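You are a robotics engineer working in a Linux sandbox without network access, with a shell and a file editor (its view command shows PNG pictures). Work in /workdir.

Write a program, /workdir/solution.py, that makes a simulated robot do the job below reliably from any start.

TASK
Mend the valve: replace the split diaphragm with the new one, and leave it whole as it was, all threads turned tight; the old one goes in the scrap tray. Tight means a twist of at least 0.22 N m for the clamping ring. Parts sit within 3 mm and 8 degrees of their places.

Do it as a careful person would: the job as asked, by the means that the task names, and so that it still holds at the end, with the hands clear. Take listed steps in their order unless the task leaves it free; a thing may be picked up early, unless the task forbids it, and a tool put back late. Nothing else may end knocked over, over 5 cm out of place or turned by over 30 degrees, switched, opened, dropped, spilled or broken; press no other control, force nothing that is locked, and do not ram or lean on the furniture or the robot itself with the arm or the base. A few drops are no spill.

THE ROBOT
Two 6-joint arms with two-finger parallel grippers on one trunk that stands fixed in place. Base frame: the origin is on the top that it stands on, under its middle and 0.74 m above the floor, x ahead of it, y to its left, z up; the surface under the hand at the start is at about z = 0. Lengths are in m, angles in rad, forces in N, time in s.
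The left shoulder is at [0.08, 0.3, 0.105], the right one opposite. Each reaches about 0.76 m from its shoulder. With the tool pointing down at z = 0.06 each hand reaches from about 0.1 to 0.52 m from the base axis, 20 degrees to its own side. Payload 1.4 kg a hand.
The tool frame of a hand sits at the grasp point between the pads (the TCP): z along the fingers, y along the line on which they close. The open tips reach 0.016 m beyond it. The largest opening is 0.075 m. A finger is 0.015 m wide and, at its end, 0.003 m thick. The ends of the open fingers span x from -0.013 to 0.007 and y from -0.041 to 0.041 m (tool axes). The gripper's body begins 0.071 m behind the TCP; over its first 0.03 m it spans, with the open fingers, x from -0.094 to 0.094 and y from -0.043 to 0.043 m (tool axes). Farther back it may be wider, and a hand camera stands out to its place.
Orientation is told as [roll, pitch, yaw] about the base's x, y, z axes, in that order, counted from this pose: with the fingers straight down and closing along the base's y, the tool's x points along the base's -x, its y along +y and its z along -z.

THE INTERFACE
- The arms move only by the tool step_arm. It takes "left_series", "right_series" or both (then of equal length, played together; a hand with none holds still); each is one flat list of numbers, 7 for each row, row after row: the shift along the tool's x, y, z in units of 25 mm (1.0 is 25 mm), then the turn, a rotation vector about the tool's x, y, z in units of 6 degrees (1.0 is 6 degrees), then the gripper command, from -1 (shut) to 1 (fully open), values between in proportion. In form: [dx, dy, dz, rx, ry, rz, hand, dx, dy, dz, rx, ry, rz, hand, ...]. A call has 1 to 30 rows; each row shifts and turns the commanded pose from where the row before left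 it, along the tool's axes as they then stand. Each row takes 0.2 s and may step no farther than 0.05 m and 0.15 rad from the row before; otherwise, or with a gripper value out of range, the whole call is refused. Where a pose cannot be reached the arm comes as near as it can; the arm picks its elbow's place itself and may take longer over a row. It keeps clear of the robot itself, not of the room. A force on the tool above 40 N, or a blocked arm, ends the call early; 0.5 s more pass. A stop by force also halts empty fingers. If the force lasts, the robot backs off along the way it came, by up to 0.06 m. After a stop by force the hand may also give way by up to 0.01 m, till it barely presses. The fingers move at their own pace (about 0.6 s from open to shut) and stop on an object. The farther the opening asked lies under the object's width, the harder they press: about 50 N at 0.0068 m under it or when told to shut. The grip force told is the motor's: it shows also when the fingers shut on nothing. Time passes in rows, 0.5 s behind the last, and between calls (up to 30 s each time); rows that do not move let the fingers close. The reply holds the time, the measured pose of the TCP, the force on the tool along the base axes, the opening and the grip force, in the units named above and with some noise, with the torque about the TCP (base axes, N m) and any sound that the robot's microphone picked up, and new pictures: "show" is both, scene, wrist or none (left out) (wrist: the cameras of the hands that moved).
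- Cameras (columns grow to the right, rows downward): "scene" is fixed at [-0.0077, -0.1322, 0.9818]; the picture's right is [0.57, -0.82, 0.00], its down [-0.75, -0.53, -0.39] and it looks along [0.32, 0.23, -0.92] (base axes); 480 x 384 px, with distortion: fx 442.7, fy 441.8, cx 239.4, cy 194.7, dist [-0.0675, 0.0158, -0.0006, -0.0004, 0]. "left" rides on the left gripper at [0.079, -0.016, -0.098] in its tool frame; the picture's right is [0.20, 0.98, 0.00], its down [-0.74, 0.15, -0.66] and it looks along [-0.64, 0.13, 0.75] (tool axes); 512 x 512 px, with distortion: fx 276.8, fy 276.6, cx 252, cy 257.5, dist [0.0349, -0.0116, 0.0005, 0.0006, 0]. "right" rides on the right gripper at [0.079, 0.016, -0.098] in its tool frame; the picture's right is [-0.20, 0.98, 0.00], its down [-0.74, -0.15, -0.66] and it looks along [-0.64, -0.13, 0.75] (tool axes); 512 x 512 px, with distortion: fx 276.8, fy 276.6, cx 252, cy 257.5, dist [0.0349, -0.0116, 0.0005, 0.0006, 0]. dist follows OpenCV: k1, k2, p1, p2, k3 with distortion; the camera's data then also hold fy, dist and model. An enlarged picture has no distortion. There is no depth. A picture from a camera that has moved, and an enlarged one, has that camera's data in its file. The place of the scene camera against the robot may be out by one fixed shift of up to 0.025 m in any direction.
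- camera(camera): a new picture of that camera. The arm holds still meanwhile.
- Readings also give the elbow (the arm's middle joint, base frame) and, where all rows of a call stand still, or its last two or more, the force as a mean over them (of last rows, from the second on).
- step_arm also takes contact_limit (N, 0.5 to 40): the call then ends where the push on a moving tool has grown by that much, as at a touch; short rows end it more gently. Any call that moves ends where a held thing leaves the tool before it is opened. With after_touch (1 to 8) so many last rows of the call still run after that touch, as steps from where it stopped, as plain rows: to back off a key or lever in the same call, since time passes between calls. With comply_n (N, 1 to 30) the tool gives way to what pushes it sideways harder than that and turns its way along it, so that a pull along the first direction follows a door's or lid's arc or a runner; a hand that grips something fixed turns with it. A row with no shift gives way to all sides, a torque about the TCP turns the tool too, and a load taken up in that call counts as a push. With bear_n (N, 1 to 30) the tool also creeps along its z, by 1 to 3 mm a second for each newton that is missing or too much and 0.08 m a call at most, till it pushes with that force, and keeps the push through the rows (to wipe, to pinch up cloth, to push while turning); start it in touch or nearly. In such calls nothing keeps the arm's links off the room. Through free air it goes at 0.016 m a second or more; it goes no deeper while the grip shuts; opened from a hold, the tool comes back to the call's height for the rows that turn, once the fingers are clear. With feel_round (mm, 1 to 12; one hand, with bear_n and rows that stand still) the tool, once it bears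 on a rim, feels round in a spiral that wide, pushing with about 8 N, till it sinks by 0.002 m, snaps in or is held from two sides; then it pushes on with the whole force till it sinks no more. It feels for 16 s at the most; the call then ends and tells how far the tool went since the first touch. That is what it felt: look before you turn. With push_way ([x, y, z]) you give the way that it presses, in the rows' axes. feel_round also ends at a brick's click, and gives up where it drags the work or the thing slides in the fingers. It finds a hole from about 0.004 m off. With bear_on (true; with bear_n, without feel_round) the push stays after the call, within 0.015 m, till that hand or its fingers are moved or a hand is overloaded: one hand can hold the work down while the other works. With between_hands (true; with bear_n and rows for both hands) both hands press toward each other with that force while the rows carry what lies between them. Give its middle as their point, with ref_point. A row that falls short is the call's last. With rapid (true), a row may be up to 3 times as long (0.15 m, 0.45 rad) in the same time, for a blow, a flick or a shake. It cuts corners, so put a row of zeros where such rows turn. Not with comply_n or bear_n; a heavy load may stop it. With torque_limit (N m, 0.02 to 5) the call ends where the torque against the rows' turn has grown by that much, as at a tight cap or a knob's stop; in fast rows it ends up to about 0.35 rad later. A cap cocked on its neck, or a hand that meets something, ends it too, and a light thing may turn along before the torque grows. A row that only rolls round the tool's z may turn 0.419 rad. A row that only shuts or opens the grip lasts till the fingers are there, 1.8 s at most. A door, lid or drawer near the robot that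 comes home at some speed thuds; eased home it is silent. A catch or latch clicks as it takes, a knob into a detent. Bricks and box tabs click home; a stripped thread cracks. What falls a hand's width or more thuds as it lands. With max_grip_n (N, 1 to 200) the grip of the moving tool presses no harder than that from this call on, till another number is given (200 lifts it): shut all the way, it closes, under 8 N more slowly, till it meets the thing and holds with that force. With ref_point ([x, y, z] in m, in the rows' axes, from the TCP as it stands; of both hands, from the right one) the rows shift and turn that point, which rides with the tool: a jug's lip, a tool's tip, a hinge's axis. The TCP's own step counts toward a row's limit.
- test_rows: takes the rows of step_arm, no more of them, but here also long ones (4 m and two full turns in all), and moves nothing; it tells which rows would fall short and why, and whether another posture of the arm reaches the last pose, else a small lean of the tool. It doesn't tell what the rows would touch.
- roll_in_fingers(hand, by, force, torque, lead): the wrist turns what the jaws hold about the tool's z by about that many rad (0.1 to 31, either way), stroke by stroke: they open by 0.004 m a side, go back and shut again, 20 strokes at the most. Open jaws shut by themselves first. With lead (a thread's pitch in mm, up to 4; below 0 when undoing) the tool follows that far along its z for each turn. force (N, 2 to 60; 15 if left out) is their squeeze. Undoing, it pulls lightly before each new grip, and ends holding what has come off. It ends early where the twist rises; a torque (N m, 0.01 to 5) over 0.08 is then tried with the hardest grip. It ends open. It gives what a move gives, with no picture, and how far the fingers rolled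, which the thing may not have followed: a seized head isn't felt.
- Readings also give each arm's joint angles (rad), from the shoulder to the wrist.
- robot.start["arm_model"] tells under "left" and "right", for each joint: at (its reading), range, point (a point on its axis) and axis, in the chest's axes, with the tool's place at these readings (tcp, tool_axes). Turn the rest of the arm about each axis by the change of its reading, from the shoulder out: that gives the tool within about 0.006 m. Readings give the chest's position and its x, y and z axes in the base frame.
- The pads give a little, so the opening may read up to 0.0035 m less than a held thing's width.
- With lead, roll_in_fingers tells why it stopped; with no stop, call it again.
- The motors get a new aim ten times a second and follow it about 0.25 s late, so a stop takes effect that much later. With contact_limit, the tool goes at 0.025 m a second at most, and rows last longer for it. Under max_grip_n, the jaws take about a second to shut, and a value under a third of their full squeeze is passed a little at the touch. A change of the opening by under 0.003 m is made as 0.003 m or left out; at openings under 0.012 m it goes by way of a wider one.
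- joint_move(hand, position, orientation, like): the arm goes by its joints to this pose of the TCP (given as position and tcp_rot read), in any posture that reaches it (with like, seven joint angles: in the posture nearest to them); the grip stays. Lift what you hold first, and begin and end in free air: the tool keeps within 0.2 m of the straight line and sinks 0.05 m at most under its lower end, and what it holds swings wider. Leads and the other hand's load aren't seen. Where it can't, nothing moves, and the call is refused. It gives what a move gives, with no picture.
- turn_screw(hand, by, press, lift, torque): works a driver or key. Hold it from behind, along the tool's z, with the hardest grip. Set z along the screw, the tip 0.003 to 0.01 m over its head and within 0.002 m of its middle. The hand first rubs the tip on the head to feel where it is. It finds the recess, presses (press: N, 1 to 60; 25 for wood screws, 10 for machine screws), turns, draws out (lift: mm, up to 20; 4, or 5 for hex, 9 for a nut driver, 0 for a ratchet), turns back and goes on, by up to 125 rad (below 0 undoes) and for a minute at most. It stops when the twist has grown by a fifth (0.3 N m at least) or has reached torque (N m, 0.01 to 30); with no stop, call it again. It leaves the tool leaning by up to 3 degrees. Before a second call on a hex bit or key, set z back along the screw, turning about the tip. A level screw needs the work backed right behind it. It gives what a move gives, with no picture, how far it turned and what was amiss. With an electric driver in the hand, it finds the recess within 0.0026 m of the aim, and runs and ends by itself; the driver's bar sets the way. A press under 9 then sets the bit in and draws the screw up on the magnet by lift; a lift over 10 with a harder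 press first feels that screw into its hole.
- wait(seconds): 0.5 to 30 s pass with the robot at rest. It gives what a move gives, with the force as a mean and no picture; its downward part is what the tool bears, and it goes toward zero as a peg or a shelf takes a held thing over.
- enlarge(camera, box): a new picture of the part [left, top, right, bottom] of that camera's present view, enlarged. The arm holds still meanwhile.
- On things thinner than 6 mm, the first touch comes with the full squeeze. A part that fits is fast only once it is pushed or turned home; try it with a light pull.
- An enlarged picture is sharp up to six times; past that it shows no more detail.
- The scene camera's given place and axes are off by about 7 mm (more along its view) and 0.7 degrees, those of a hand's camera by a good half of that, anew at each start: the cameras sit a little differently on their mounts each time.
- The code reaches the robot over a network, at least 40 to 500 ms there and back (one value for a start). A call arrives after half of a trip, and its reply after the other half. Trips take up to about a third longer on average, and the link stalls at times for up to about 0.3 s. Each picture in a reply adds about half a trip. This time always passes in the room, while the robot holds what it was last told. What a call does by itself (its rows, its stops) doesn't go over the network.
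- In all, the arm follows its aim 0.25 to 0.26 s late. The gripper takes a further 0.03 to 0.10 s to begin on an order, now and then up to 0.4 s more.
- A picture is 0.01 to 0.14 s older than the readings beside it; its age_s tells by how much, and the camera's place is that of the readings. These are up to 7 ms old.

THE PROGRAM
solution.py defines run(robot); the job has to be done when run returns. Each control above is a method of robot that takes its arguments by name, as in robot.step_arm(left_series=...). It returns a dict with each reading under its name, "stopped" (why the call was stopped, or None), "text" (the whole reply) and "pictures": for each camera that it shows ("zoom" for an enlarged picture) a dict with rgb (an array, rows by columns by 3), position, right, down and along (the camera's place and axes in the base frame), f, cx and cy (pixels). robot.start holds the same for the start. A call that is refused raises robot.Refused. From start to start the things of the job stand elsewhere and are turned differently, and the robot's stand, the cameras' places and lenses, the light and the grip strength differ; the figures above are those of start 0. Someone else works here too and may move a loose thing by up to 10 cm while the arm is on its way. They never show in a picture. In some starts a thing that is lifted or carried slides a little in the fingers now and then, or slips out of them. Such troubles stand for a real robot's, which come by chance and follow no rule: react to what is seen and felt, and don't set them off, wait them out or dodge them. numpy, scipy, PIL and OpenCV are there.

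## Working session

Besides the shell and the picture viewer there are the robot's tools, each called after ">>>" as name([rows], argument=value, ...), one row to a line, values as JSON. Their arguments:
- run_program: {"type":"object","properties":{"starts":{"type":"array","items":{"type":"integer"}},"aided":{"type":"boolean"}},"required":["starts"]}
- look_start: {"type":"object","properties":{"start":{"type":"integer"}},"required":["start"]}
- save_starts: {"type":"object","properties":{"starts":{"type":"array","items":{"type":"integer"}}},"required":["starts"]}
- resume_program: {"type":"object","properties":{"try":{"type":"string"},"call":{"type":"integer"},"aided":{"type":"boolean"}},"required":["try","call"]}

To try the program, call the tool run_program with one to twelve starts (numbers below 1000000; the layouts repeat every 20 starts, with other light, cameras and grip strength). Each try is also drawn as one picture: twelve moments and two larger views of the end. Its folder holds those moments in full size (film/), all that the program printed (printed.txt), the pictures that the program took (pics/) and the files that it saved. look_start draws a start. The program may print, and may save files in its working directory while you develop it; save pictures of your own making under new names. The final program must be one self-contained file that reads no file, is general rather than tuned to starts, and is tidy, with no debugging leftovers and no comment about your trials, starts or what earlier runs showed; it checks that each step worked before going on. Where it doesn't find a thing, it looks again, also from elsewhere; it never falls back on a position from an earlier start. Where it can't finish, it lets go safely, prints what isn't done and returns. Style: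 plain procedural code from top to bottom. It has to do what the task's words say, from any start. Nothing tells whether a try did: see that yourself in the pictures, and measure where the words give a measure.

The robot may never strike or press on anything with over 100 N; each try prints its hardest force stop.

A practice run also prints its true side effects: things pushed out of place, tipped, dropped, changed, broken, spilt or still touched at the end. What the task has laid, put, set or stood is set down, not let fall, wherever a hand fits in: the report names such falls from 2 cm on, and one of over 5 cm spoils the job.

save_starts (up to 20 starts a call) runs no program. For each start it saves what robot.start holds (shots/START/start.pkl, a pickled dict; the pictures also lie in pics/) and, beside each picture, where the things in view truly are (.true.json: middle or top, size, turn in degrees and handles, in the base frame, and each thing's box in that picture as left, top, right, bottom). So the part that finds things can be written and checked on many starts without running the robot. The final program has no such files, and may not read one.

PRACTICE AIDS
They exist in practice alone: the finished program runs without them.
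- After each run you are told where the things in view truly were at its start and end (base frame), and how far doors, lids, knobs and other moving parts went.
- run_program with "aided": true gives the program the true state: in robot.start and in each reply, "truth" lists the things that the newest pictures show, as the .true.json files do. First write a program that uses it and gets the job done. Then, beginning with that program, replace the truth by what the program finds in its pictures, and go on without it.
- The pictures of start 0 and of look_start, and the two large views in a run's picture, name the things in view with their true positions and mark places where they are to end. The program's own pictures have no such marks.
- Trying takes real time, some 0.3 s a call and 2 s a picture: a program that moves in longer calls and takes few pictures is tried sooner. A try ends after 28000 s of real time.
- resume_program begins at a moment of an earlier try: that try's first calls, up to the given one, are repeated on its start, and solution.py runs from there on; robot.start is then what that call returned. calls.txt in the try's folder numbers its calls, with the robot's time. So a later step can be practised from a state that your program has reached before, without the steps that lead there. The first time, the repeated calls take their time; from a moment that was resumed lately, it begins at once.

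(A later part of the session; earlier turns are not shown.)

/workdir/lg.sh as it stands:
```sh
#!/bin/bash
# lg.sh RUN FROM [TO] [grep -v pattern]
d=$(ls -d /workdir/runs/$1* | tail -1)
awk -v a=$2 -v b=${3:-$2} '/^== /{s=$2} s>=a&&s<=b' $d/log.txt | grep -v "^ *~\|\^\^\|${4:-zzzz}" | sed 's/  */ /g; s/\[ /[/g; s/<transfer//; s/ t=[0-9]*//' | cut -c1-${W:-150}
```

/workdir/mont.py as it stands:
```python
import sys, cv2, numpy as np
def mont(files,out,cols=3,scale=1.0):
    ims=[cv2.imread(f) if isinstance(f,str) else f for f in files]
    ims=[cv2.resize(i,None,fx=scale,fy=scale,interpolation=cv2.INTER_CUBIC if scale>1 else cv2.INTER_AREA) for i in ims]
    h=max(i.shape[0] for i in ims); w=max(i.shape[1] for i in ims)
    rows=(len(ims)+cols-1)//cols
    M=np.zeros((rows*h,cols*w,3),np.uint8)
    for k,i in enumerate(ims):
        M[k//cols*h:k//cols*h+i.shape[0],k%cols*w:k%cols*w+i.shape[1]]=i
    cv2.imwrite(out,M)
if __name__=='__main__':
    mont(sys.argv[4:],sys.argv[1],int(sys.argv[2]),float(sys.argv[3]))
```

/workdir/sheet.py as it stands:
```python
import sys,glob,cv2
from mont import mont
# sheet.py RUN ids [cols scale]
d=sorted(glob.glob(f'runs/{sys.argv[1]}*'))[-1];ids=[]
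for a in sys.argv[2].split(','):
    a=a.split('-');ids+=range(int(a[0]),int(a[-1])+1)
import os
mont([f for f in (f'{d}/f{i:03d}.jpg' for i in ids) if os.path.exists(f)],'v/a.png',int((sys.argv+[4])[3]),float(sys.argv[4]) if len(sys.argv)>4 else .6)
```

```bash
cd /workdir && W=150 ./lg.sh 023 9 14 "move\|File\|relax\|set_fing\|measure_valve" ; W=150 ./lg.sh 023 12 13 | grep "<put_on\|move put_on"; python sheet.py 023 28-62 7 .4
```

```text
== 9 ring off call 164 real 0
 fit 28 n=169 measure_part<take share=0.68 at=[212.1 60.9 44.8] tilt=0.008 off=[-0.3 0.3 1.3 -6.4 -4.9 -0. ]
 descend take [] 0.7 n=172 tip=[211.1 60.7 57.5] F=[-0.12, 0.04, 0.62] Tz=-0.02 w=67.3 pull=[-4 16 11 -10 -7 10]
 fit 29 n=176 measure_held<take share=0.95 at=[212.5 61.7 117.3] tilt=0.003 off=[0.1 0.2 -3. -0.4 -2.5 -0. ]
 fit 30 n=179 measure_held<park share=0.94 at=[319.6 330. 118.3] tilt=0.007 off=[0.3 0.1 -3.4 0.6 -0.3 -0. ]
 descend park [] -1.0 n=185 tip=[319.7 332.7 4. ] F=[0.65, -1.27, 6.52] Tz=0.01 w=49.0 pull=[-5 18 21 -29 5 -11]
 fit 31 n=189 measure_part<park share=0.87 at=[319.7 332.9 4.3] tilt=0.008 off=[-0.1 0.5 0. 8.1 1.8 0. ]
== 10 tube off call 189 real 18
 fit 33 n=194 measure_part<take share=0.94 at=[212.9 59.8 49.8] tilt=0.007 off=[0.5 -0.8 1.8 -4.4 -5.3 -0. ]
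 descend take [] -1.4 n=198 tip=[212. 61.8 85.4] F=[0.12, 0.2, 0.7] Tz=0.02 w=33.1 pull=[1 19 4 -10 8 -7]
 fit 34 n=203 measure_held<take share=0.90 at=[213.3 60.3 83.6] tilt=0.003 off=[-0. 0.3 -2.4 -1. 0.1 -0. ]
 fit 35 n=206 measure_held<park share=0.88 at=[250.6 383.5 86.6] tilt=0.004 off=[0.1 0.1 -3.3 -0.8 2.4 0. ]
 descend park [] -0.5 n=212 tip=[251.2 382.8 4.5] F=[0.48, -0.23, 7.63] Tz=-0.01 w=14.4 pull=[8 15 30 -38 9 13]
 fit 36 n=216 measure_part<park share=0.79 at=[250.9 384.1 4. ] tilt=0.022 off=[-0.3 1.2 -0.8 15.5 15.1 -0.6]
== 11 old call 216 real 35
 fit 38 n=221 measure_part<take share=0.80 at=[213.5 59.5 41.9] tilt=0.004 off=[1.1 -1.1 -0.1 -2.7 -2.8 -0. ]
 descend take [] 1.1 n=227 tip=[213.5 58.7 62. ] F=[0.16, -0.12, 0.77] Tz=0.0 w=27.7 pull=[2 12 12 -12 10 1]
 fit 39 n=232 measure_held<take share=0.98 at=[212.2 61.9 62.5] tilt=0.006 off=[-0.4 1.1 -1.6 -6.6 -1.4 0. ]
 descend discard [] 3.9 n=240 tip=[293.9 -120.2 9. ] F=[1.47, -1.91, 7.06] Tz=-0.03 w=9.5 pull=[1 20 17 -22 5 -10]
== 12 new call 243 real 50
 fit 40 n=246 measure_part<take share=0.95 at=[290.7 210.4 3.3] tilt=0.007 off=[0.2 -0.9 2. 5.2 -1.9 -0. ]
 fit 41 n=249 measure_part<take share=0.98 at=[290.5 209.6 3.7] tilt=0.008 off=[-0.2 -0.7 0.4 0.4 -1.9 -0. ]
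 descend take [] 1.6 n=255 tip=[290.9 209.4 24.3] F=[0.38, 0.06, 0.88] Tz=-0.04 w=27.7 pull=[3 15 12 -15 9 9]
 fit 42 n=258 measure_held<take share=1.00 at=[291.8 209.4 56.1] tilt=0.007 off=[0.1 0.3 -2.8 0.7 -2.3 -0. ]
 fit 43 n=261 measure_held<put_on share=0.99 at=[210.1 58.9 62.3] tilt=0.007 off=[-0.2 0.2 -2.7 -2.1 1.3 0. ]
 descend put_on [] 1.4 n=269 tip=[212.4 61.2 43.4] F=[0.12, -0.2, 7.54] Tz=-0.02 w=9.5 pull=[1 20 26 -33 -5 -2]
 fit 46 n=274 measure_part<put_on share=0.87 at=[212.1 61.2 44.2] tilt=0.008 off=[-0.3 0.6 0.4 -6.6 -5. 0. ]
== 13 tube on call 274 real 66
 fit 47 n=276 measure_part<take share=0.71 at=[252.4 385.7 -0.4] tilt=0.023 off=[1.4 1.6 -4.4 1.1 1.2 0. ]
 fit 48 n=279 measure_part<take share=0.66 at=[252.7 385.1 0.6] tilt=0.025 off=[0.4 -0.6 0.9 0.2 2.4 0. ]
 descend take [] 0.1 n=283 tip=[252.9 384.4 37.7] F=[0.09, 0.19, 0.75] Tz=0.01 w=32.7 pull=[4 11 12 -12 -1 -4]
 fit 49 n=286 measure_held<take share=0.90 at=[250.5 382.3 47.6] tilt=0.021 off=[-2.4 -2.2 1.3 -33.5 -6.5 0.5]
 fit 50 n=289 measure_held<put_on share=0.89 at=[210.1 61.4 85.5] tilt=0.012 off=[-0.2 0.4 -2.7 -1.8 -2. 0. ]
 descend put_on [] 1.8 n=303 tip=[211.8 61.7 49.8] F=[0.08, -0.53, 9.41] Tz=0.01 w=14.8 pull=[1 25 22 -29 -6 -11]
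 fit 53 n=308 measure_part<put_on share=0.94 at=[212.1 61.8 49.9] tilt=0.006 off=[-0.3 1.2 -0.4 -3.8 -5. -0. ]
== 14 ring on call 308 real 88
 fit 54 n=311 measure_part<take share=0.77 at=[319.8 334.3 4.5] tilt=0.012 off=[0.1 1.4 0.2 4.1 -3.3 -0.1]
 fit 55 n=314 measure_part<take share=0.01 at=[326.8 322. 4.3] tilt=0.012 off=[7. -12.3 -0.2 0. -0.1 -0. ]
Traceback (most recent call last):
<run_path>.Mishap: it is not seen where it was

end call 314
 move travel<put_on err=[1.3 -0.3 0.9] n=259 tip=[293.1 209.1 63.9] F=[-0.13, 0.2, -1.51] Tz=-0.05 w=9.5 pull=[3 -14 -21 7 5 7]
 move travel<put_on err=[-2. -1.9 -1. ] n=260 tip=[210.3 58.8 62. ] F=[-0.75, 1.82, -1.25] Tz=0.0 w=9.5 pull=[-2 14 -22 9 -4 -1]
 fit 43 n=261 measure_held<put_on share=0.99 at=[210.1 58.9 62.3] tilt=0.007 off=[-0.2 0.2 -2.7 -2.1 1.3 0. ]
 fit 44 n=262 measure_valve<put_on share=1.00 at=[209.5 59.5 -0. ] tilt=0.001 off=[-2.9 -1.1 -0. -0.1 1.4 -3. ]
 move put_on err=[0.8 -1.3 1.3] n=263 tip=[213.2 59.3 53.3] F=[0.21, 0.11, 0.71] Tz=-0.04 w=9.5 pull=[-2 11 11 -9 9 11]
 move settle<put_on err=[0.7 -1. 1.3] n=264 tip=[213.1 59.6 53.3] F=[0.3, -0.27, 0.19] Tz=-0.03 w=9.5 pull=[-1 12 4 14 9 13]
 move settle<put_on err=[0.4 0.5 1.5] n=265 tip=[212.8 61.1 53.5] F=[0.63, -0.11, 0.36] Tz=-0.03 w=9.5 pull=[2 10 6 10 8 13]
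 move settle<put_on err=[-0.1 0.4 -0.3] n=266 tip=[212.3 61. 51.7] F=[0.19, -0.28, 0.54] Tz=-0.03 w=9.5 pull=[1 9 7 -8 -5 13]
 move descend<put_on err=[0. -0.2 0.7] n=267 tip=[212.4 60.4 46.4] F=[0.17, 0.34, 0.7] Tz=0.0 w=9.5 pull=[0 17 9 -9 -6 8]
 move descend<put_on err=[0.1 0.6 3.1] n=268 tip=[212.5 61.2 43.5] F=[0.13, 0.09, 5.23] Tz=-0.01 w=9.5 pull=[0 19 16 -20 -5 -4]
 move descend<put_on err=[0.1 0.6 5.9] n=269 tip=[212.4 61.2 43.4] F=[0.12, -0.2, 7.54] Tz=-0.02 w=9.5 pull=[1 20 26 -33 -5 -2]
 relax let_go<put_on [] n=270 tip=[212.9 61.3 43.8] F=[0.03, 0.44, 2.87] Tz=0.01 w=9.5 pull=[-2 3 -7 1 -1 3]
 set_fingers let_go<put_on [0.0259] n=271 tip=[213. 61.4 43.8] F=[0.0, 0.08, 0.02] Tz=-0.03 w=25.5 pull=[-1 3 -7 1 -1 4]
 move let_go<put_on err=[-0.3 0.9 -0.8] n=272 tip=[213. 61.5 91.9] F=[-0.11, 0.34, -1.27] Tz=0.0 w=25.5 pull=[0 -12 -27 12 2 6]
 fit 45 n=273 measure_valve<put_on share=1.00 at=[213.1 61. 0.3] tilt=0.001 off=[0.8 0.4 0.3 -1. 1. 2.2]
 fit 46 n=274 measure_part<put_on share=0.87 at=[212.1 61.2 44.2] tilt=0.008 off=[-0.3 0.6 0.4 -6.6 -5. 0. ]
 move travel<put_on err=[0.8 0.3 1.4] n=287 tip=[251.3 382.6 86.4] F=[-0.3, -0.11, -1.54] Tz=0.05 w=14.8 pull=[0 -11 -22 11 -5 -3]
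 move travel<put_on err=[-2. 0.5 0.3] n=288 tip=[210.4 61.1 85.3] F=[-0.84, 1.76, -1.56] Tz=0.03 w=14.8 pull=[3 20 -33 15 9 7]
 fit 50 n=289 measure_held<put_on share=0.89 at=[210.1 61.4 85.5] tilt=0.012 off=[-0.2 0.4 -2.7 -1.8 -2. 0. ]
 fit 51 n=290 measure_valve<put_on share=1.00 at=[210.4 60. -0.1] tilt=0.000 off=[-2. -0.6 -0.1 0. 0.3 -3.1]
 move put_on err=[-0.9 0.7 -1.3] n=291 tip=[211.4 61.3 72.7] F=[0.43, 0.1, 0.56] Tz=-0.05 w=14.8 pull=[4 19 5 -6 7 10]
 move settle<put_on err=[-0.4 -0.6 0.5] n=292 tip=[212. 60. 74.5] F=[-0.4, 1.8, -1.52] Tz=-0.01 w=14.8 pull=[2 15 -31 16 4 -2]
 move settle<put_on err=[-0.3 -0.4 0.6] n=293 tip=[212. 60.2 74.6] F=[-0.34, 0.59, -1.46] Tz=-0.01 w=14.8 pull=[2 12 -23 14 8 -5]
 move settle<put_on err=[-0.3 -0.5 0.7] n=294 tip=[212. 60.1 74.7] F=[-0.4, 0.73, -1.06] Tz=0.04 w=14.8 pull=[2 11 -22 15 9 -9]
 move settle<put_on err=[-1.3 1.1 0.7] n=295 tip=[211.1 61.7 74.7] F=[-0.97, 1.44, -1.54] Tz=0.01 w=14.8 pull=[2 11 -22 9 10 -9]
 move settle<put_on err=[-0.2 -0.7 0.8] n=296 tip=[212.2 59.9 74.8] F=[-0.6, 0.9, -0.99] Tz=0.0 w=14.8 pull=[2 13 -23 -5 11 -11]
 move settle<put_on err=[1. -0. 0.9] n=297 tip=[213.3 60.6 74.9] F=[-0.21, 1.15, -0.87] Tz=-0.01 w=14.8 pull=[1 12 -22 12 6 -11]
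 move descend<put_on err=[-0.6 0.7 0.9] n=298 tip=[211.7 61.3 69.8] F=[0.11, -0.26, 0.4] Tz=0.01 w=14.8 pull=[1 11 9 -11 -9 -13]
 move descend<put_on err=[-0.7 0.1 1.7] n=299 tip=[211.7 60.7 65.5] F=[0.25, -0.13, 0.48] Tz=0.04 w=14.8 pull=[0 12 10 -10 -6 -14]
 move descend<put_on err=[-0. 0.6 0.3] n=300 tip=[212.3 61.2 59.8] F=[0.14, 0.03, 0.4] Tz=0.05 w=14.8 pull=[0 20 6 -7 6 -13]
 move descend<put_on err=[-1. 0.3 0.6] n=301 tip=[211.3 60.9 54.4] F=[0.27, -0.31, 0.23] Tz=0.0 w=14.8 pull=[-2 13 6 -7 -9 -13]
 move descend<put_on err=[-0.8 1. 1.5] n=302 tip=[211.5 61.6 49.9] F=[0.23, 0.08, 4.92] Tz=0.01 w=14.8 pull=[-2 22 8 -12 -9 -12]
 move descend<put_on err=[-0.5 1.1 5.9] n=303 tip=[211.8 61.7 49.8] F=[0.08, -0.53, 9.41] Tz=0.01 w=14.8 pull=[1 25 22 -29 -6 -11]
 relax let_go<put_on [] n=304 tip=[211.6 61.5 50.3] F=[-0.25, 0.36, 1.47] Tz=0.0 w=14.8 pull=[-1 3 -10 1 -3 -2]
 set_fingers let_go<put_on [0.0308] n=305 tip=[211.9 61.5 50.3] F=[0.23, -0.24, 0.07] Tz=0.02 w=30.8 pull=[-1 5 -12 3 -3 0]
 move let_go<put_on err=[0.9 -1.1 -1. ] n=306 tip=[214.1 57.9 122.3] F=[-0.78, 1.05, -1.24] Tz=-0.04 w=30.8 pull=[0 11 -27 13 -3 1]
 fit 52 n=307 measure_valve<put_on share=1.00 at=[212.5 60.4 0.2] tilt=0.001 off=[0.1 -0.2 0.2 0.7 0.5 -0.3]
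 fit 53 n=308 measure_part<put_on share=0.94 at=[212.1 61.8 49.9] tilt=0.006 off=[-0.3 1.2 -0.4 -3.8 -5. -0. ]
```

View /workdir/v/a.png

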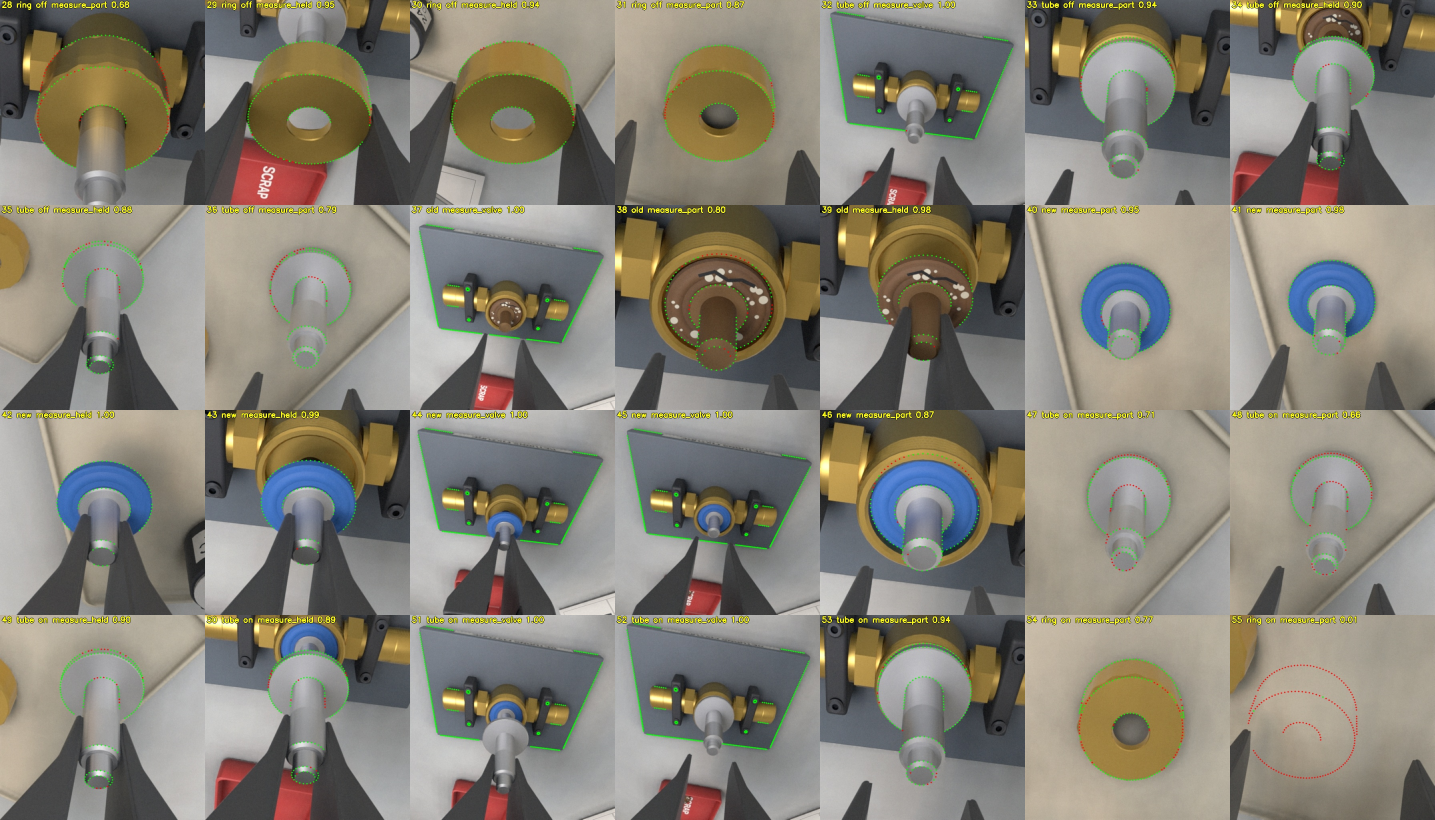

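```bash
cd /workdir && wc -l src/*.py tail.py && cat src/a_motion.py src/b_vision.py
```

```text
  287 src/a_motion.py
  202 src/b_vision.py
   79 src/c_models.py
   47 src/d_maps.py
  241 src/e_look.py
  312 src/f_job.py
   69 tail.py
 1237 total
"""Mend the solenoid valve: take it apart, swap the diaphragm and put it together again.

The left hand does the work. Its camera measures the valve and each part by their outlines,
which also calibrates the arm. Lengths are in m, angles in rad; poses are 4 x 4 matrices.
"""
from types import SimpleNamespace

import cv2
import numpy as np
from numpy.linalg import inv, norm
from scipy.optimize import least_squares
from scipy.spatial.transform import Rotation

UP = np.array([0.0, 0.0, 1.0])
DOWN = np.diag([-1.0, 1.0, -1.0])                 # the tool's axes with the fingers straight down
PAD = np.array([0.001, 0.0, 0.007])               # the middle of the pads, in the tool frame
FULL_OPEN = 0.075
JOINTS = [0, 1, 3, 4, 5, 6]                       # the readings that belong to real joints
STIFFNESS = np.array([80, 80, 80, 10, 10, 10])    # N m per rad
FRICTION = np.array([7, 16, 16, 10, 10, 10]) / 1000   # how far a joint trails its aim, until measured
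LEAST_STEP = np.array([3, 4, 4, 0, 0, 0]) / 1000      # the big joints stick in smaller steps


class Mishap(Exception):
    """A step did not work, but may be tried again."""


class Trouble(Exception):
    """The job cannot go on."""


# ---------------------------------------------------------------- frames

def turn(vector):
    return cv2.Rodrigues(np.array(vector, float))[0]


def frame(R=np.eye(3), point=(0, 0, 0)):
    T = np.eye(4)
    T[:3, :3], T[:3, 3] = R, point
    return T


def shift(x=0.0, y=0.0, z=0.0):
    return frame(point=(x, y, z))


def spin(angle):
    return frame(turn([0, 0, angle]))


def turn_about(point, vector):
    R = turn(vector)
    return frame(R, point - R @ point)


def apply(T, points):
    return np.asarray(points, float) @ T[:3, :3].T + T[:3, 3]


def rotation_vector(R):
    return Rotation.from_matrix(R).as_rotvec()


def nearest_rotation(axes):
    U, _, Vt = np.linalg.svd(np.transpose(axes))
    return U @ Vt


def difference(A, B):
    """Shift and turn, along the base axes, that take pose A to pose B."""
    return np.r_[B[:3, 3] - A[:3, 3], rotation_vector(B[:3, :3] @ A[:3, :3].T)]


def wrap(angle):
    return (angle + np.pi) % (2 * np.pi) - np.pi


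def yaw_of(T):
    return np.arctan2(-T[0, 1], T[1, 1])


def tilt_of(T):
    return np.arccos(np.clip(T[2, 2], -1, 1))


def hand_pose(point, yaw, lean, roll=0.0):
    """Tool pose with the pads at the point and the fingers down; the lean tips them forward."""
    return frame(turn(yaw * UP) @ turn([0, -lean, 0]) @ turn(roll * UP) @ DOWN, point) @ shift(*-PAD)


# ---------------------------------------------------------------- the arm's kinematics

def new_arm(robot, hand):
    model, chest = robot.start["arm_model"][hand], np.array(robot.start["chest position"])
    axes = np.array(model["axis"])[JOINTS]
    arm = SimpleNamespace(
        robot=robot, hand=hand, home=np.array(model["at"])[JOINTS], range=np.array(model["range"])[JOINTS],
        points=np.array(model["point"])[JOINTS] + chest, axes=axes / norm(axes, axis=1)[:, None],
        tool=frame(nearest_rotation(model["tool_axes"]), np.array(model["tcp"]) + chest),
        bias=np.zeros(6), lag=np.array([-FRICTION, FRICTION]), opening=FULL_OPEN, tip=PAD)
    take_readings(arm, robot.start)
    arm.aim = arm.q.copy()
    return arm


def forward(arm, q):
    """The tool's pose at these joint angles, and its Jacobian."""
    T, axes, points = np.eye(4), [], []
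    for axis, point, angle in zip(arm.axes, arm.points, q - arm.home):
        axes.append(T[:3, :3] @ axis)
        points.append(apply(T, point))
        T = T @ turn_about(point, axis * angle)
    T = T @ arm.tool
    return T, np.vstack([np.cross(axes, T[:3, 3] - points).T, np.transpose(axes)])


def inverse(arm, T, q):
    """Joint angles near q for the pose T, or None."""
    for _ in range(40):
        now, J = forward(arm, q)
        error = difference(now, T)
        if np.abs(error).max() < 1e-6:
            return q
        step = np.linalg.solve(J.T @ J + 1e-6 * np.eye(6), J.T @ error)
        q = q + step * min(1, 0.3 / np.abs(step).max())
    return None


def take_readings(arm, reply):
    hand = arm.hand
    R = Rotation.from_euler("xyz", reply[hand + "_tcp_rot"]).as_matrix() @ DOWN
    rough = np.array(reply[hand + "_joint angles"])[JOINTS]
    fine = inverse(arm, frame(R, reply[hand + "_position"]), rough)
    arm.q = rough if fine is None else fine
    arm.width = reply[hand + "_width"]
    arm.reply = reply


def tool_pose(arm):
    """Where the tool truly is: the joints' readings are off by their bias."""
    return forward(arm, arm.q + arm.bias)[0]


def polar(arm, point):
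    """Distance, bearing and height of a point, seen from the arm's first joint."""
    x, y = np.asarray(point)[:2] - arm.points[0, :2]
    return np.array([np.hypot(x, y), np.arctan2(y, x), point[2]])


def from_polar(arm, distance, bearing, height):
    return np.r_[arm.points[0, :2] + distance * np.array([np.cos(bearing), np.sin(bearing)]), height]


def bearing_of(arm, T):
    return polar(arm, T[:3, 3])[1]


def joints_for(arm, T, margin=0.0):
    """Joint readings at which the tool truly stands at T, or None where it is out of reach."""
    q = inverse(arm, T, np.r_[bearing_of(arm, T) * arm.axes[0, 2], arm.home[1:]])
    if q is None or (q - arm.bias < arm.range[:, 0] + margin).any() or (q - arm.bias > arm.range[:, 1] - margin).any():
        return None
    return q - arm.bias


def within_reach(arm, *poses):
    return all(joints_for(arm, T, 0.04) is not None for T in poses)


# ---------------------------------------------------------------- moving

def play(arm, aims, rest=3, **options):
    """Send joint aims as rows, and then as many rows that stand still."""
    poses = [forward(arm, arm.aim)[0]]
    for q in aims:
        q = np.clip(q, arm.range[:, 0] + 0.003, arm.range[:, 1] - 0.003)
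        step = difference(poses[-1], forward(arm, q)[0])
        count = 1 + int(max(norm(step[:3]) / 0.04, norm(step[3:]) / 0.14))
        poses += [forward(arm, between)[0] for between in np.linspace(arm.aim, q, count + 1)[1:]]
        arm.aim = q
    poses += [poses[-1]] * rest
    steps = [inv(before) @ after for before, after in zip(poses, poses[1:])]
    rows = [np.r_[step[:3, 3] / 0.025, rotation_vector(step[:3, :3]) / np.radians(6), 2 * arm.opening / FULL_OPEN - 1]
            for step in steps]
    for first in range(0, len(rows), 30):
        series = {arm.hand + "_series": np.concatenate(rows[first:first + 30]).tolist()}
        take_readings(arm, arm.robot.step_arm(**series, **options))
        reason = arm.reply["stopped"]
        if reason:
            aim_where_it_is(arm)
            raise Mishap(reason)


def aim_where_it_is(arm):
    """Give the arm an absolute aim, since a stop leaves its aim unknown."""
    T = forward(arm, arm.q)[0]
    arm.aim = arm.q.copy()
    take_readings(arm, arm.robot.joint_move(
        hand=arm.hand, position=T[:3, 3].tolist(), like=arm.reply[arm.hand + "_joint angles"],
        orientation=Rotation.from_matrix(T[:3, :3] @ DOWN).as_euler("xyz").tolist()))


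def goal_joints(arm, T):
    """Joint readings for T, in which the wrist makes up for steps too small for the big joints."""
    q = joints_for(arm, T)
    if q is None:
        raise Mishap("a pose is out of reach")
    q = np.where(np.abs(q - arm.q) < LEAST_STEP, arm.q, q)
    now, J = forward(arm, q + arm.bias)
    levers = J[:3, 3:5] + np.cross(J[3:, 3:5].T, now[:3, :3] @ arm.tip).T
    q[3:5] += np.linalg.solve(levers[:2], (apply(T, arm.tip) - apply(now, arm.tip))[:2])
    return q


def path_to(arm, T, speed):
    """Joint readings, row by row, on a way to T that is straight in distance, bearing and height."""
    goal = goal_joints(arm, T)
    start, end = (polar(arm, forward(arm, q + arm.bias)[0][:3, 3]) for q in (arm.q, goal))
    length = norm((end - start) * [1, max(start[0], end[0]), 1])
    count = 1 + int(max(length / speed, np.abs(goal - arm.q).max() / 0.9) / 0.2 * 1.5)
    path = [arm.q]
    for share in (1 - np.cos(np.pi * np.arange(1, count) / count)) / 2:
        q = arm.q + arm.bias + share * (goal - arm.q)
        straight = inverse(arm, frame(forward(arm, q)[0][:3, :3], from_polar(arm, *(start + share * (end - start)))), q)
        path.append((q if straight is None else straight) - arm.bias)
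    return np.array(path + [goal])


def lead(arm, path):
    """Aims that run ahead of a path by the lag that each joint's friction causes."""
    ways = np.sign(np.diff(path, axis=0)) * (np.ptp(path, axis=0) > 0.0006)
    resting = np.clip(arm.aim - arm.q, *(arm.lag.mean(0) + 0.7 * (arm.lag - arm.lag.mean(0))))
    return path[1:] + np.where(ways > 0, arm.lag[1], np.where(ways < 0, arm.lag[0], resting)), ways[-1]


def move(arm, T, speed=0.15, free=True, **options):
    """Go to T. In free air, the joints' lag at the end is noted for the next move."""
    aims, ways = lead(arm, path_to(arm, T, speed))
    play(arm, aims, **options)
    if free:
        lag = np.clip(arm.aim - arm.q, -0.05, 0.05)
        arm.lag += 0.7 * np.array([ways < 0, ways > 0]) * (lag - arm.lag)


def settle(arm, T, within=0.0005):
    """Bring the tip of the tool, or of what it holds, closely to where it is at T."""
    for _ in range(6):
        now = tool_pose(arm)
        off = apply(T, arm.tip) - apply(now, arm.tip)
        if norm(off[:2]) < within and abs(off[2]) < 0.002 and norm(difference(now, T)[3:]) < 0.02:
            break
        move(arm, T, speed=0.04)


def descend(arm, T, beyond=0.0, step=0.006):
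    """Lower the tool in short steps to T, or that far beyond, until something holds it up.

    Returns how far above T it came to rest.
    """
    height = tool_pose(arm)[2, 3] - T[2, 3]
    while True:
        goal = max(height - step, -beyond)
        move(arm, shift(z=goal) @ T, speed=0.03, free=False)
        height = tool_pose(arm)[2, 3] - T[2, 3]
        if height - goal > 0.004 or goal == -beyond or height < 0.0015 - beyond:
            return height


def bear(arm, force=0.0, twist=0.0):
    """Push straight down with that force and twist clockwise, however the joints give."""
    J, wrench = forward(arm, arm.q + arm.bias)[1], np.array([0, 0, -force, 0, 0, -twist])
    way = np.linalg.solve(J, np.sign(wrench) * [0, 0, 0.002, 0, 0, 0.03])
    aims, _ = lead(arm, np.array([arm.q, arm.q + way]))
    play(arm, np.linspace(arm.aim, aims[0] - way + J.T @ wrench / STIFFNESS, 4)[1:])


def relax(arm):
    """Stop pushing on whatever the tool touches."""
    play(arm, np.linspace(arm.aim, arm.q + arm.lag.mean(0), 3)[1:], rest=2)


def set_fingers(arm, opening, force=200):
    arm.opening = min(opening, FULL_OPEN)
    play(arm, [], rest=4, max_grip_n=force)


# ---------------------------------------------------------------- outlines and solids
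# An outline has a row for each edge point: the point, the edge's direction, the way to its inner
# side, the way from which it can be seen, the colour of its inner side and, for the flank of a
# cylinder, the radius. A solid is convex and has a row for each of its planes.

DARK, LIGHT, ANY = (-1 / 3,) * 3, (1 / 3,) * 3, (0, 0, 0)
BRASS, RED, BLUE = (0.6, 0.4, -1), (1, -0.5, -0.5), (-0.8, -0.2, 1)
NEAR, FAR, ALL = 1, -1, 0


def edge_rows(points, along, inward, facing, colour, radius=0.0):
    columns = [np.broadcast_to(column, points.shape) for column in (points, along, inward, facing, colour)]
    return np.column_stack(columns + [np.full(len(points), radius)])


def arc(radius, z, colour, side=ALL, span=(-np.pi, np.pi), inward=None):
    """A level circle about the z axis, or its half that is near to or far from the eye."""
    count = max(10, int(radius * (span[1] - span[0]) / 0.0014))
    angles = span[0] + (span[1] - span[0]) * (np.arange(count) + 0.5) / count
    out = np.column_stack([np.cos(angles), np.sin(angles), np.zeros(count)])
    return edge_rows(radius * out + z * UP, np.cross(UP, out), -out if inward is None else inward, side * out, colour)


def segment(start, end, inward, colour, facing=(0, 0, 0), radius=0.0):
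    way = np.subtract(end, start)
    points = np.linspace(start, end, max(2, int(norm(way) / 0.0016)))
    return edge_rows(points, way / norm(way), inward, facing, colour, radius)


def flanks(radius, start, end, colour):
    """Both sides of a cylinder, as the eye sees them."""
    return np.vstack([segment(start, end, UP, colour, radius=sign * radius) for sign in (1, -1)])


def drum(radius, bottom, top):
    angles = np.arange(16) * np.pi / 8
    walls = np.column_stack([np.cos(angles), np.sin(angles), np.zeros(16), np.full(16, 0.0003 - 0.98 * radius)])
    return np.vstack([walls, [0, 0, -1, bottom + 0.0003], [0, 0, 1, 0.0003 - top]])


def block(low, high):
    return np.vstack([np.column_stack([-np.eye(3), low]), np.column_stack([np.eye(3), np.negative(high)])])


def new_model(edges, solids):
    return SimpleNamespace(edges=np.vstack(edges), solids=solids)


def placed_edges(edges, T):
    directions = edges[:, 3:12].reshape(-1, 3, 3) @ T[:3, :3].T
    return np.column_stack([apply(T, edges[:, :3]), directions.reshape(-1, 9), edges[:, 12:]])


def placed_solids(solids, T, margin=0.0):
    return [(planes - margin * norm(planes[:, :3], axis=1)[:, None] * [0, 0, 0, 1]) @ inv(T) for planes in solids]


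def hidden(points, eye, solids):
    """Which points have one of the solids between them and the eye."""
    result = np.zeros(len(points), bool)
    for planes in solids:
        here, there = points @ planes[:, :3].T + planes[:, 3], planes[:, :3] @ eye + planes[:, 3]
        crossing = here / (here - there + 1e-12)
        enters = np.where(here > 0, np.where(there > 0, 2, crossing), 0).max(1)
        result |= enters < np.where(there > 0, crossing, 1).min(1)
    return result


# ---------------------------------------------------------------- pictures

def camera_pose(picture):
    return frame(nearest_rotation([picture["right"], picture["down"], picture["along"]]), picture["position"])


def white_of(pixels):
    """The colour of the grey top, taken from the brighter half of these pixels."""
    pixels = pixels.reshape(-1, 3).astype(np.float32) + 1
    pixels = pixels[pixels.sum(1) >= np.median(pixels.sum(1))]
    hues = pixels / pixels.sum(1, keepdims=True)
    off = np.abs(hues - np.median(hues, 0)).sum(1)
    return np.median(pixels[off <= np.median(off)], 0)


def new_view(picture, pose, white, screens=()):
    """A picture in which the top is white, with the camera's pose and the solids that block its sight."""
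    return SimpleNamespace(image=picture["rgb"] / np.float32(white), lens=picture, pose=pose, screens=list(screens))


def project(view, points):
    X = apply(inv(view.pose), points)
    x, y = (X[..., k] / np.maximum(X[..., 2], 1e-3) for k in (0, 1))
    if "dist" in view.lens:
        k1, k2, p1, p2, k3 = view.lens["dist"]
        r2 = np.minimum(x * x + y * y, 2.5)
        k = 1 + k1 * r2 + k2 * r2 ** 2 + k3 * r2 ** 3
        x, y = x * k + 2 * p1 * x * y + p2 * (r2 + 2 * x * x), y * k + p1 * (r2 + 2 * y * y) + 2 * p2 * x * y
    return np.stack([view.lens["f"] * x + view.lens["cx"], view.lens.get("fy", view.lens["f"]) * y + view.lens["cy"]], -1)


def in_picture(view, uv):
    return ((uv > 3) & (uv < np.array(view.image.shape[1::-1]) - 4)).all(-1)


def pixels_per_metre(view, T):
    return view.lens["f"] / norm(T[:3, 3] - view.pose[:3, 3])


def sample(image, uv):
    grid = np.clip(uv, -10, 2000).reshape(len(uv), -1, 2).astype(np.float32)
    return cv2.remap(image, grid, None, cv2.INTER_LINEAR, borderMode=cv2.BORDER_REPLICATE).reshape(*uv.shape[:-1], 3)


def outline(view, model, T):
    """The edge points that the view shows of a model at T: points, pixels, inward normals, colours,
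    and the share of the outline that they make up."""
    eye = view.pose[:3, 3]
    points, along, inward, facing, colour, radius = np.split(placed_edges(model.edges, T), [3, 6, 9, 12, 15], axis=1)
    across = np.cross(along, eye - points)
    distance = norm(across, axis=1, keepdims=True)
    sine = np.minimum(np.abs(radius) / distance, 1)
    out = (sine * np.cross(across, along) + np.sign(radius) * np.sqrt(1 - sine ** 2) * across) / distance
    points, inward = points + np.abs(radius) * out, np.where(radius != 0, -out, inward)
    exposed = (((eye - points) * facing).sum(1) >= 0) & ~hidden(points, eye, placed_solids(model.solids, T))
    uv = project(view, points)
    seen = exposed & in_picture(view, uv) & ~hidden(points, eye, view.screens)
    normals = (project(view, points + 1e-4 * along) - uv)[:, ::-1] * [-1, 1]
    normals *= np.sign(((project(view, points + 1e-4 * inward) - uv) * normals).sum(1))[:, None]
    normals /= norm(normals, axis=1, keepdims=True) + 1e-12
    return points[seen], uv[seen], normals[seen], colour[seen], seen.sum() / exposed.sum()


def edge_strength(contrast, colour):
    """How much more of its colour an edge's inner side has than its outer side."""
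    return np.where(np.abs(colour).sum(-1) > 0, (contrast * colour).sum(-1), norm(contrast, axis=-1) / 1.7)


def nearest_edges(view, uv, normals, colour, reach):
    """For each outline point, the distance along its normal to an edge in the picture, and a weight."""
    steps = np.arange(-reach - 3, reach + 3.01, 0.5)
    beside = np.arange(-2, 3)[:, None] * (normals[:, ::-1] * [-1, 1])[:, None, None]
    profiles = sample(view.image, uv[:, None, None] + steps[:, None, None] * normals[:, None, None] + beside).mean(2)
    kernel = np.arange(-6, 7) / 2 * np.exp(-np.arange(-6, 7) ** 2 / 8)
    slopes = np.lib.stride_tricks.sliding_window_view(profiles, 13, axis=1) @ (2 * kernel / np.abs(kernel).sum())
    strength, steps = edge_strength(slopes, colour[:, None]), steps[7:-7]
    before, here, after = strength[:, :-2], strength[:, 1:-1], strength[:, 2:]
    peaks = np.where((here > before) & (here >= after) & (here > 0.02), here, 0)
    best = np.arange(len(uv)), (np.sqrt(peaks) * np.exp(-0.5 * (steps / (0.6 * reach)) ** 2)).argmax(1)
    between = 0.25 * (before - after) / np.minimum(before - 2 * here + after, -1e-9)
    return steps[best[1]] + np.clip(between[best], -0.25, 0.25), np.minimum(peaks[best] / 0.08, 1)


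def fit(view, model, start, spread, reach):
    """Move a model from the start pose onto the picture's edges, from as far as the reach.

    The spread is the expected error along and about the model's axes. Returns the pose, the share
    of the outline that lies on edges, and how many more of its points do than do not.
    """
    def pose(x):
        return start @ frame(turn(x[3:]), x[:3])

    scale = pixels_per_metre(view, start)
    close = max(1.2, 0.0003 * scale)
    x, prior = np.zeros(6), np.diag(np.square(1.5 * close / np.array(spread)))
    for pixels in np.ceil(np.geomspace(max(3, reach * scale), max(3, 1.5 * close), 5)):
        points, uv, normals, colour, shown = outline(view, model, pose(x))
        if shown < 0.25:
            return start, 0.0, -np.inf
        distances, weights = nearest_edges(view, uv, normals, colour, pixels)
        own = apply(inv(pose(x)), points)
        J = np.column_stack([((project(view, apply(pose(x + 1e-5 * e), own)) - uv) * normals).sum(1) / 1e-5
                             for e in np.eye(6)])
        step = np.zeros(6)
        for tolerance in np.geomspace(pixels, max(0.6 * close, pixels / 6), 6):
            trust = weights / (1 + ((distances - J @ step) / tolerance) ** 2) ** 2
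            step = np.linalg.solve(J.T @ (J * trust[:, None]) + prior, J.T @ (trust * distances) - prior @ x)
        x = x + step
    on_edge = (np.abs(distances - J @ step) < close) & (weights > 0)
    return pose(x), on_edge.mean() * min(1, shown / 0.45), on_edge.sum() - (~on_edge).sum()


def level_grid(radius, step):
    ticks = np.arange(-int(radius / step), int(radius / step) + 1) * step
    return np.array([[x, y, 0] for x in ticks for y in ticks])


def locate(view, model, guesses, radius, spread, step=0.0015):
    """Search round each guess, level and within the radius, and fit the most promising poses."""
    blur = max(1, 0.5 * step * pixels_per_metre(view, guesses[len(guesses) // 2]))
    image, offsets, found = cv2.GaussianBlur(view.image, (0, 0), blur), level_grid(radius, step), []
    for guess in guesses:
        points, _, normals, colour, shown = outline(view, model, guess)
        if shown > 0.25:
            uv, across = project(view, points + offsets[:, None]), 1.2 * blur * normals
            along = across[:, ::-1] * [-1, 1]
            strength = edge_strength(sample(image, uv + across) - sample(image, uv - across), colour)
            clutter = np.abs(edge_strength(sample(image, uv + along) - sample(image, uv - along), colour))
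            scores = (np.tanh(strength / 0.1) - 0.7 * np.tanh(clutter / 0.1) - 0.1).sum(1)
            found.append((scores.max(), shift(*offsets[scores.argmax()]) @ guess))
    fits = [fit(view, model, T, spread, 1.5 * step) for _, T in sorted(found, key=lambda pair: -pair[0])[:5]]
    return max(fits, key=lambda result: result[2], default=(guesses[0], 0.0))[:2]
```

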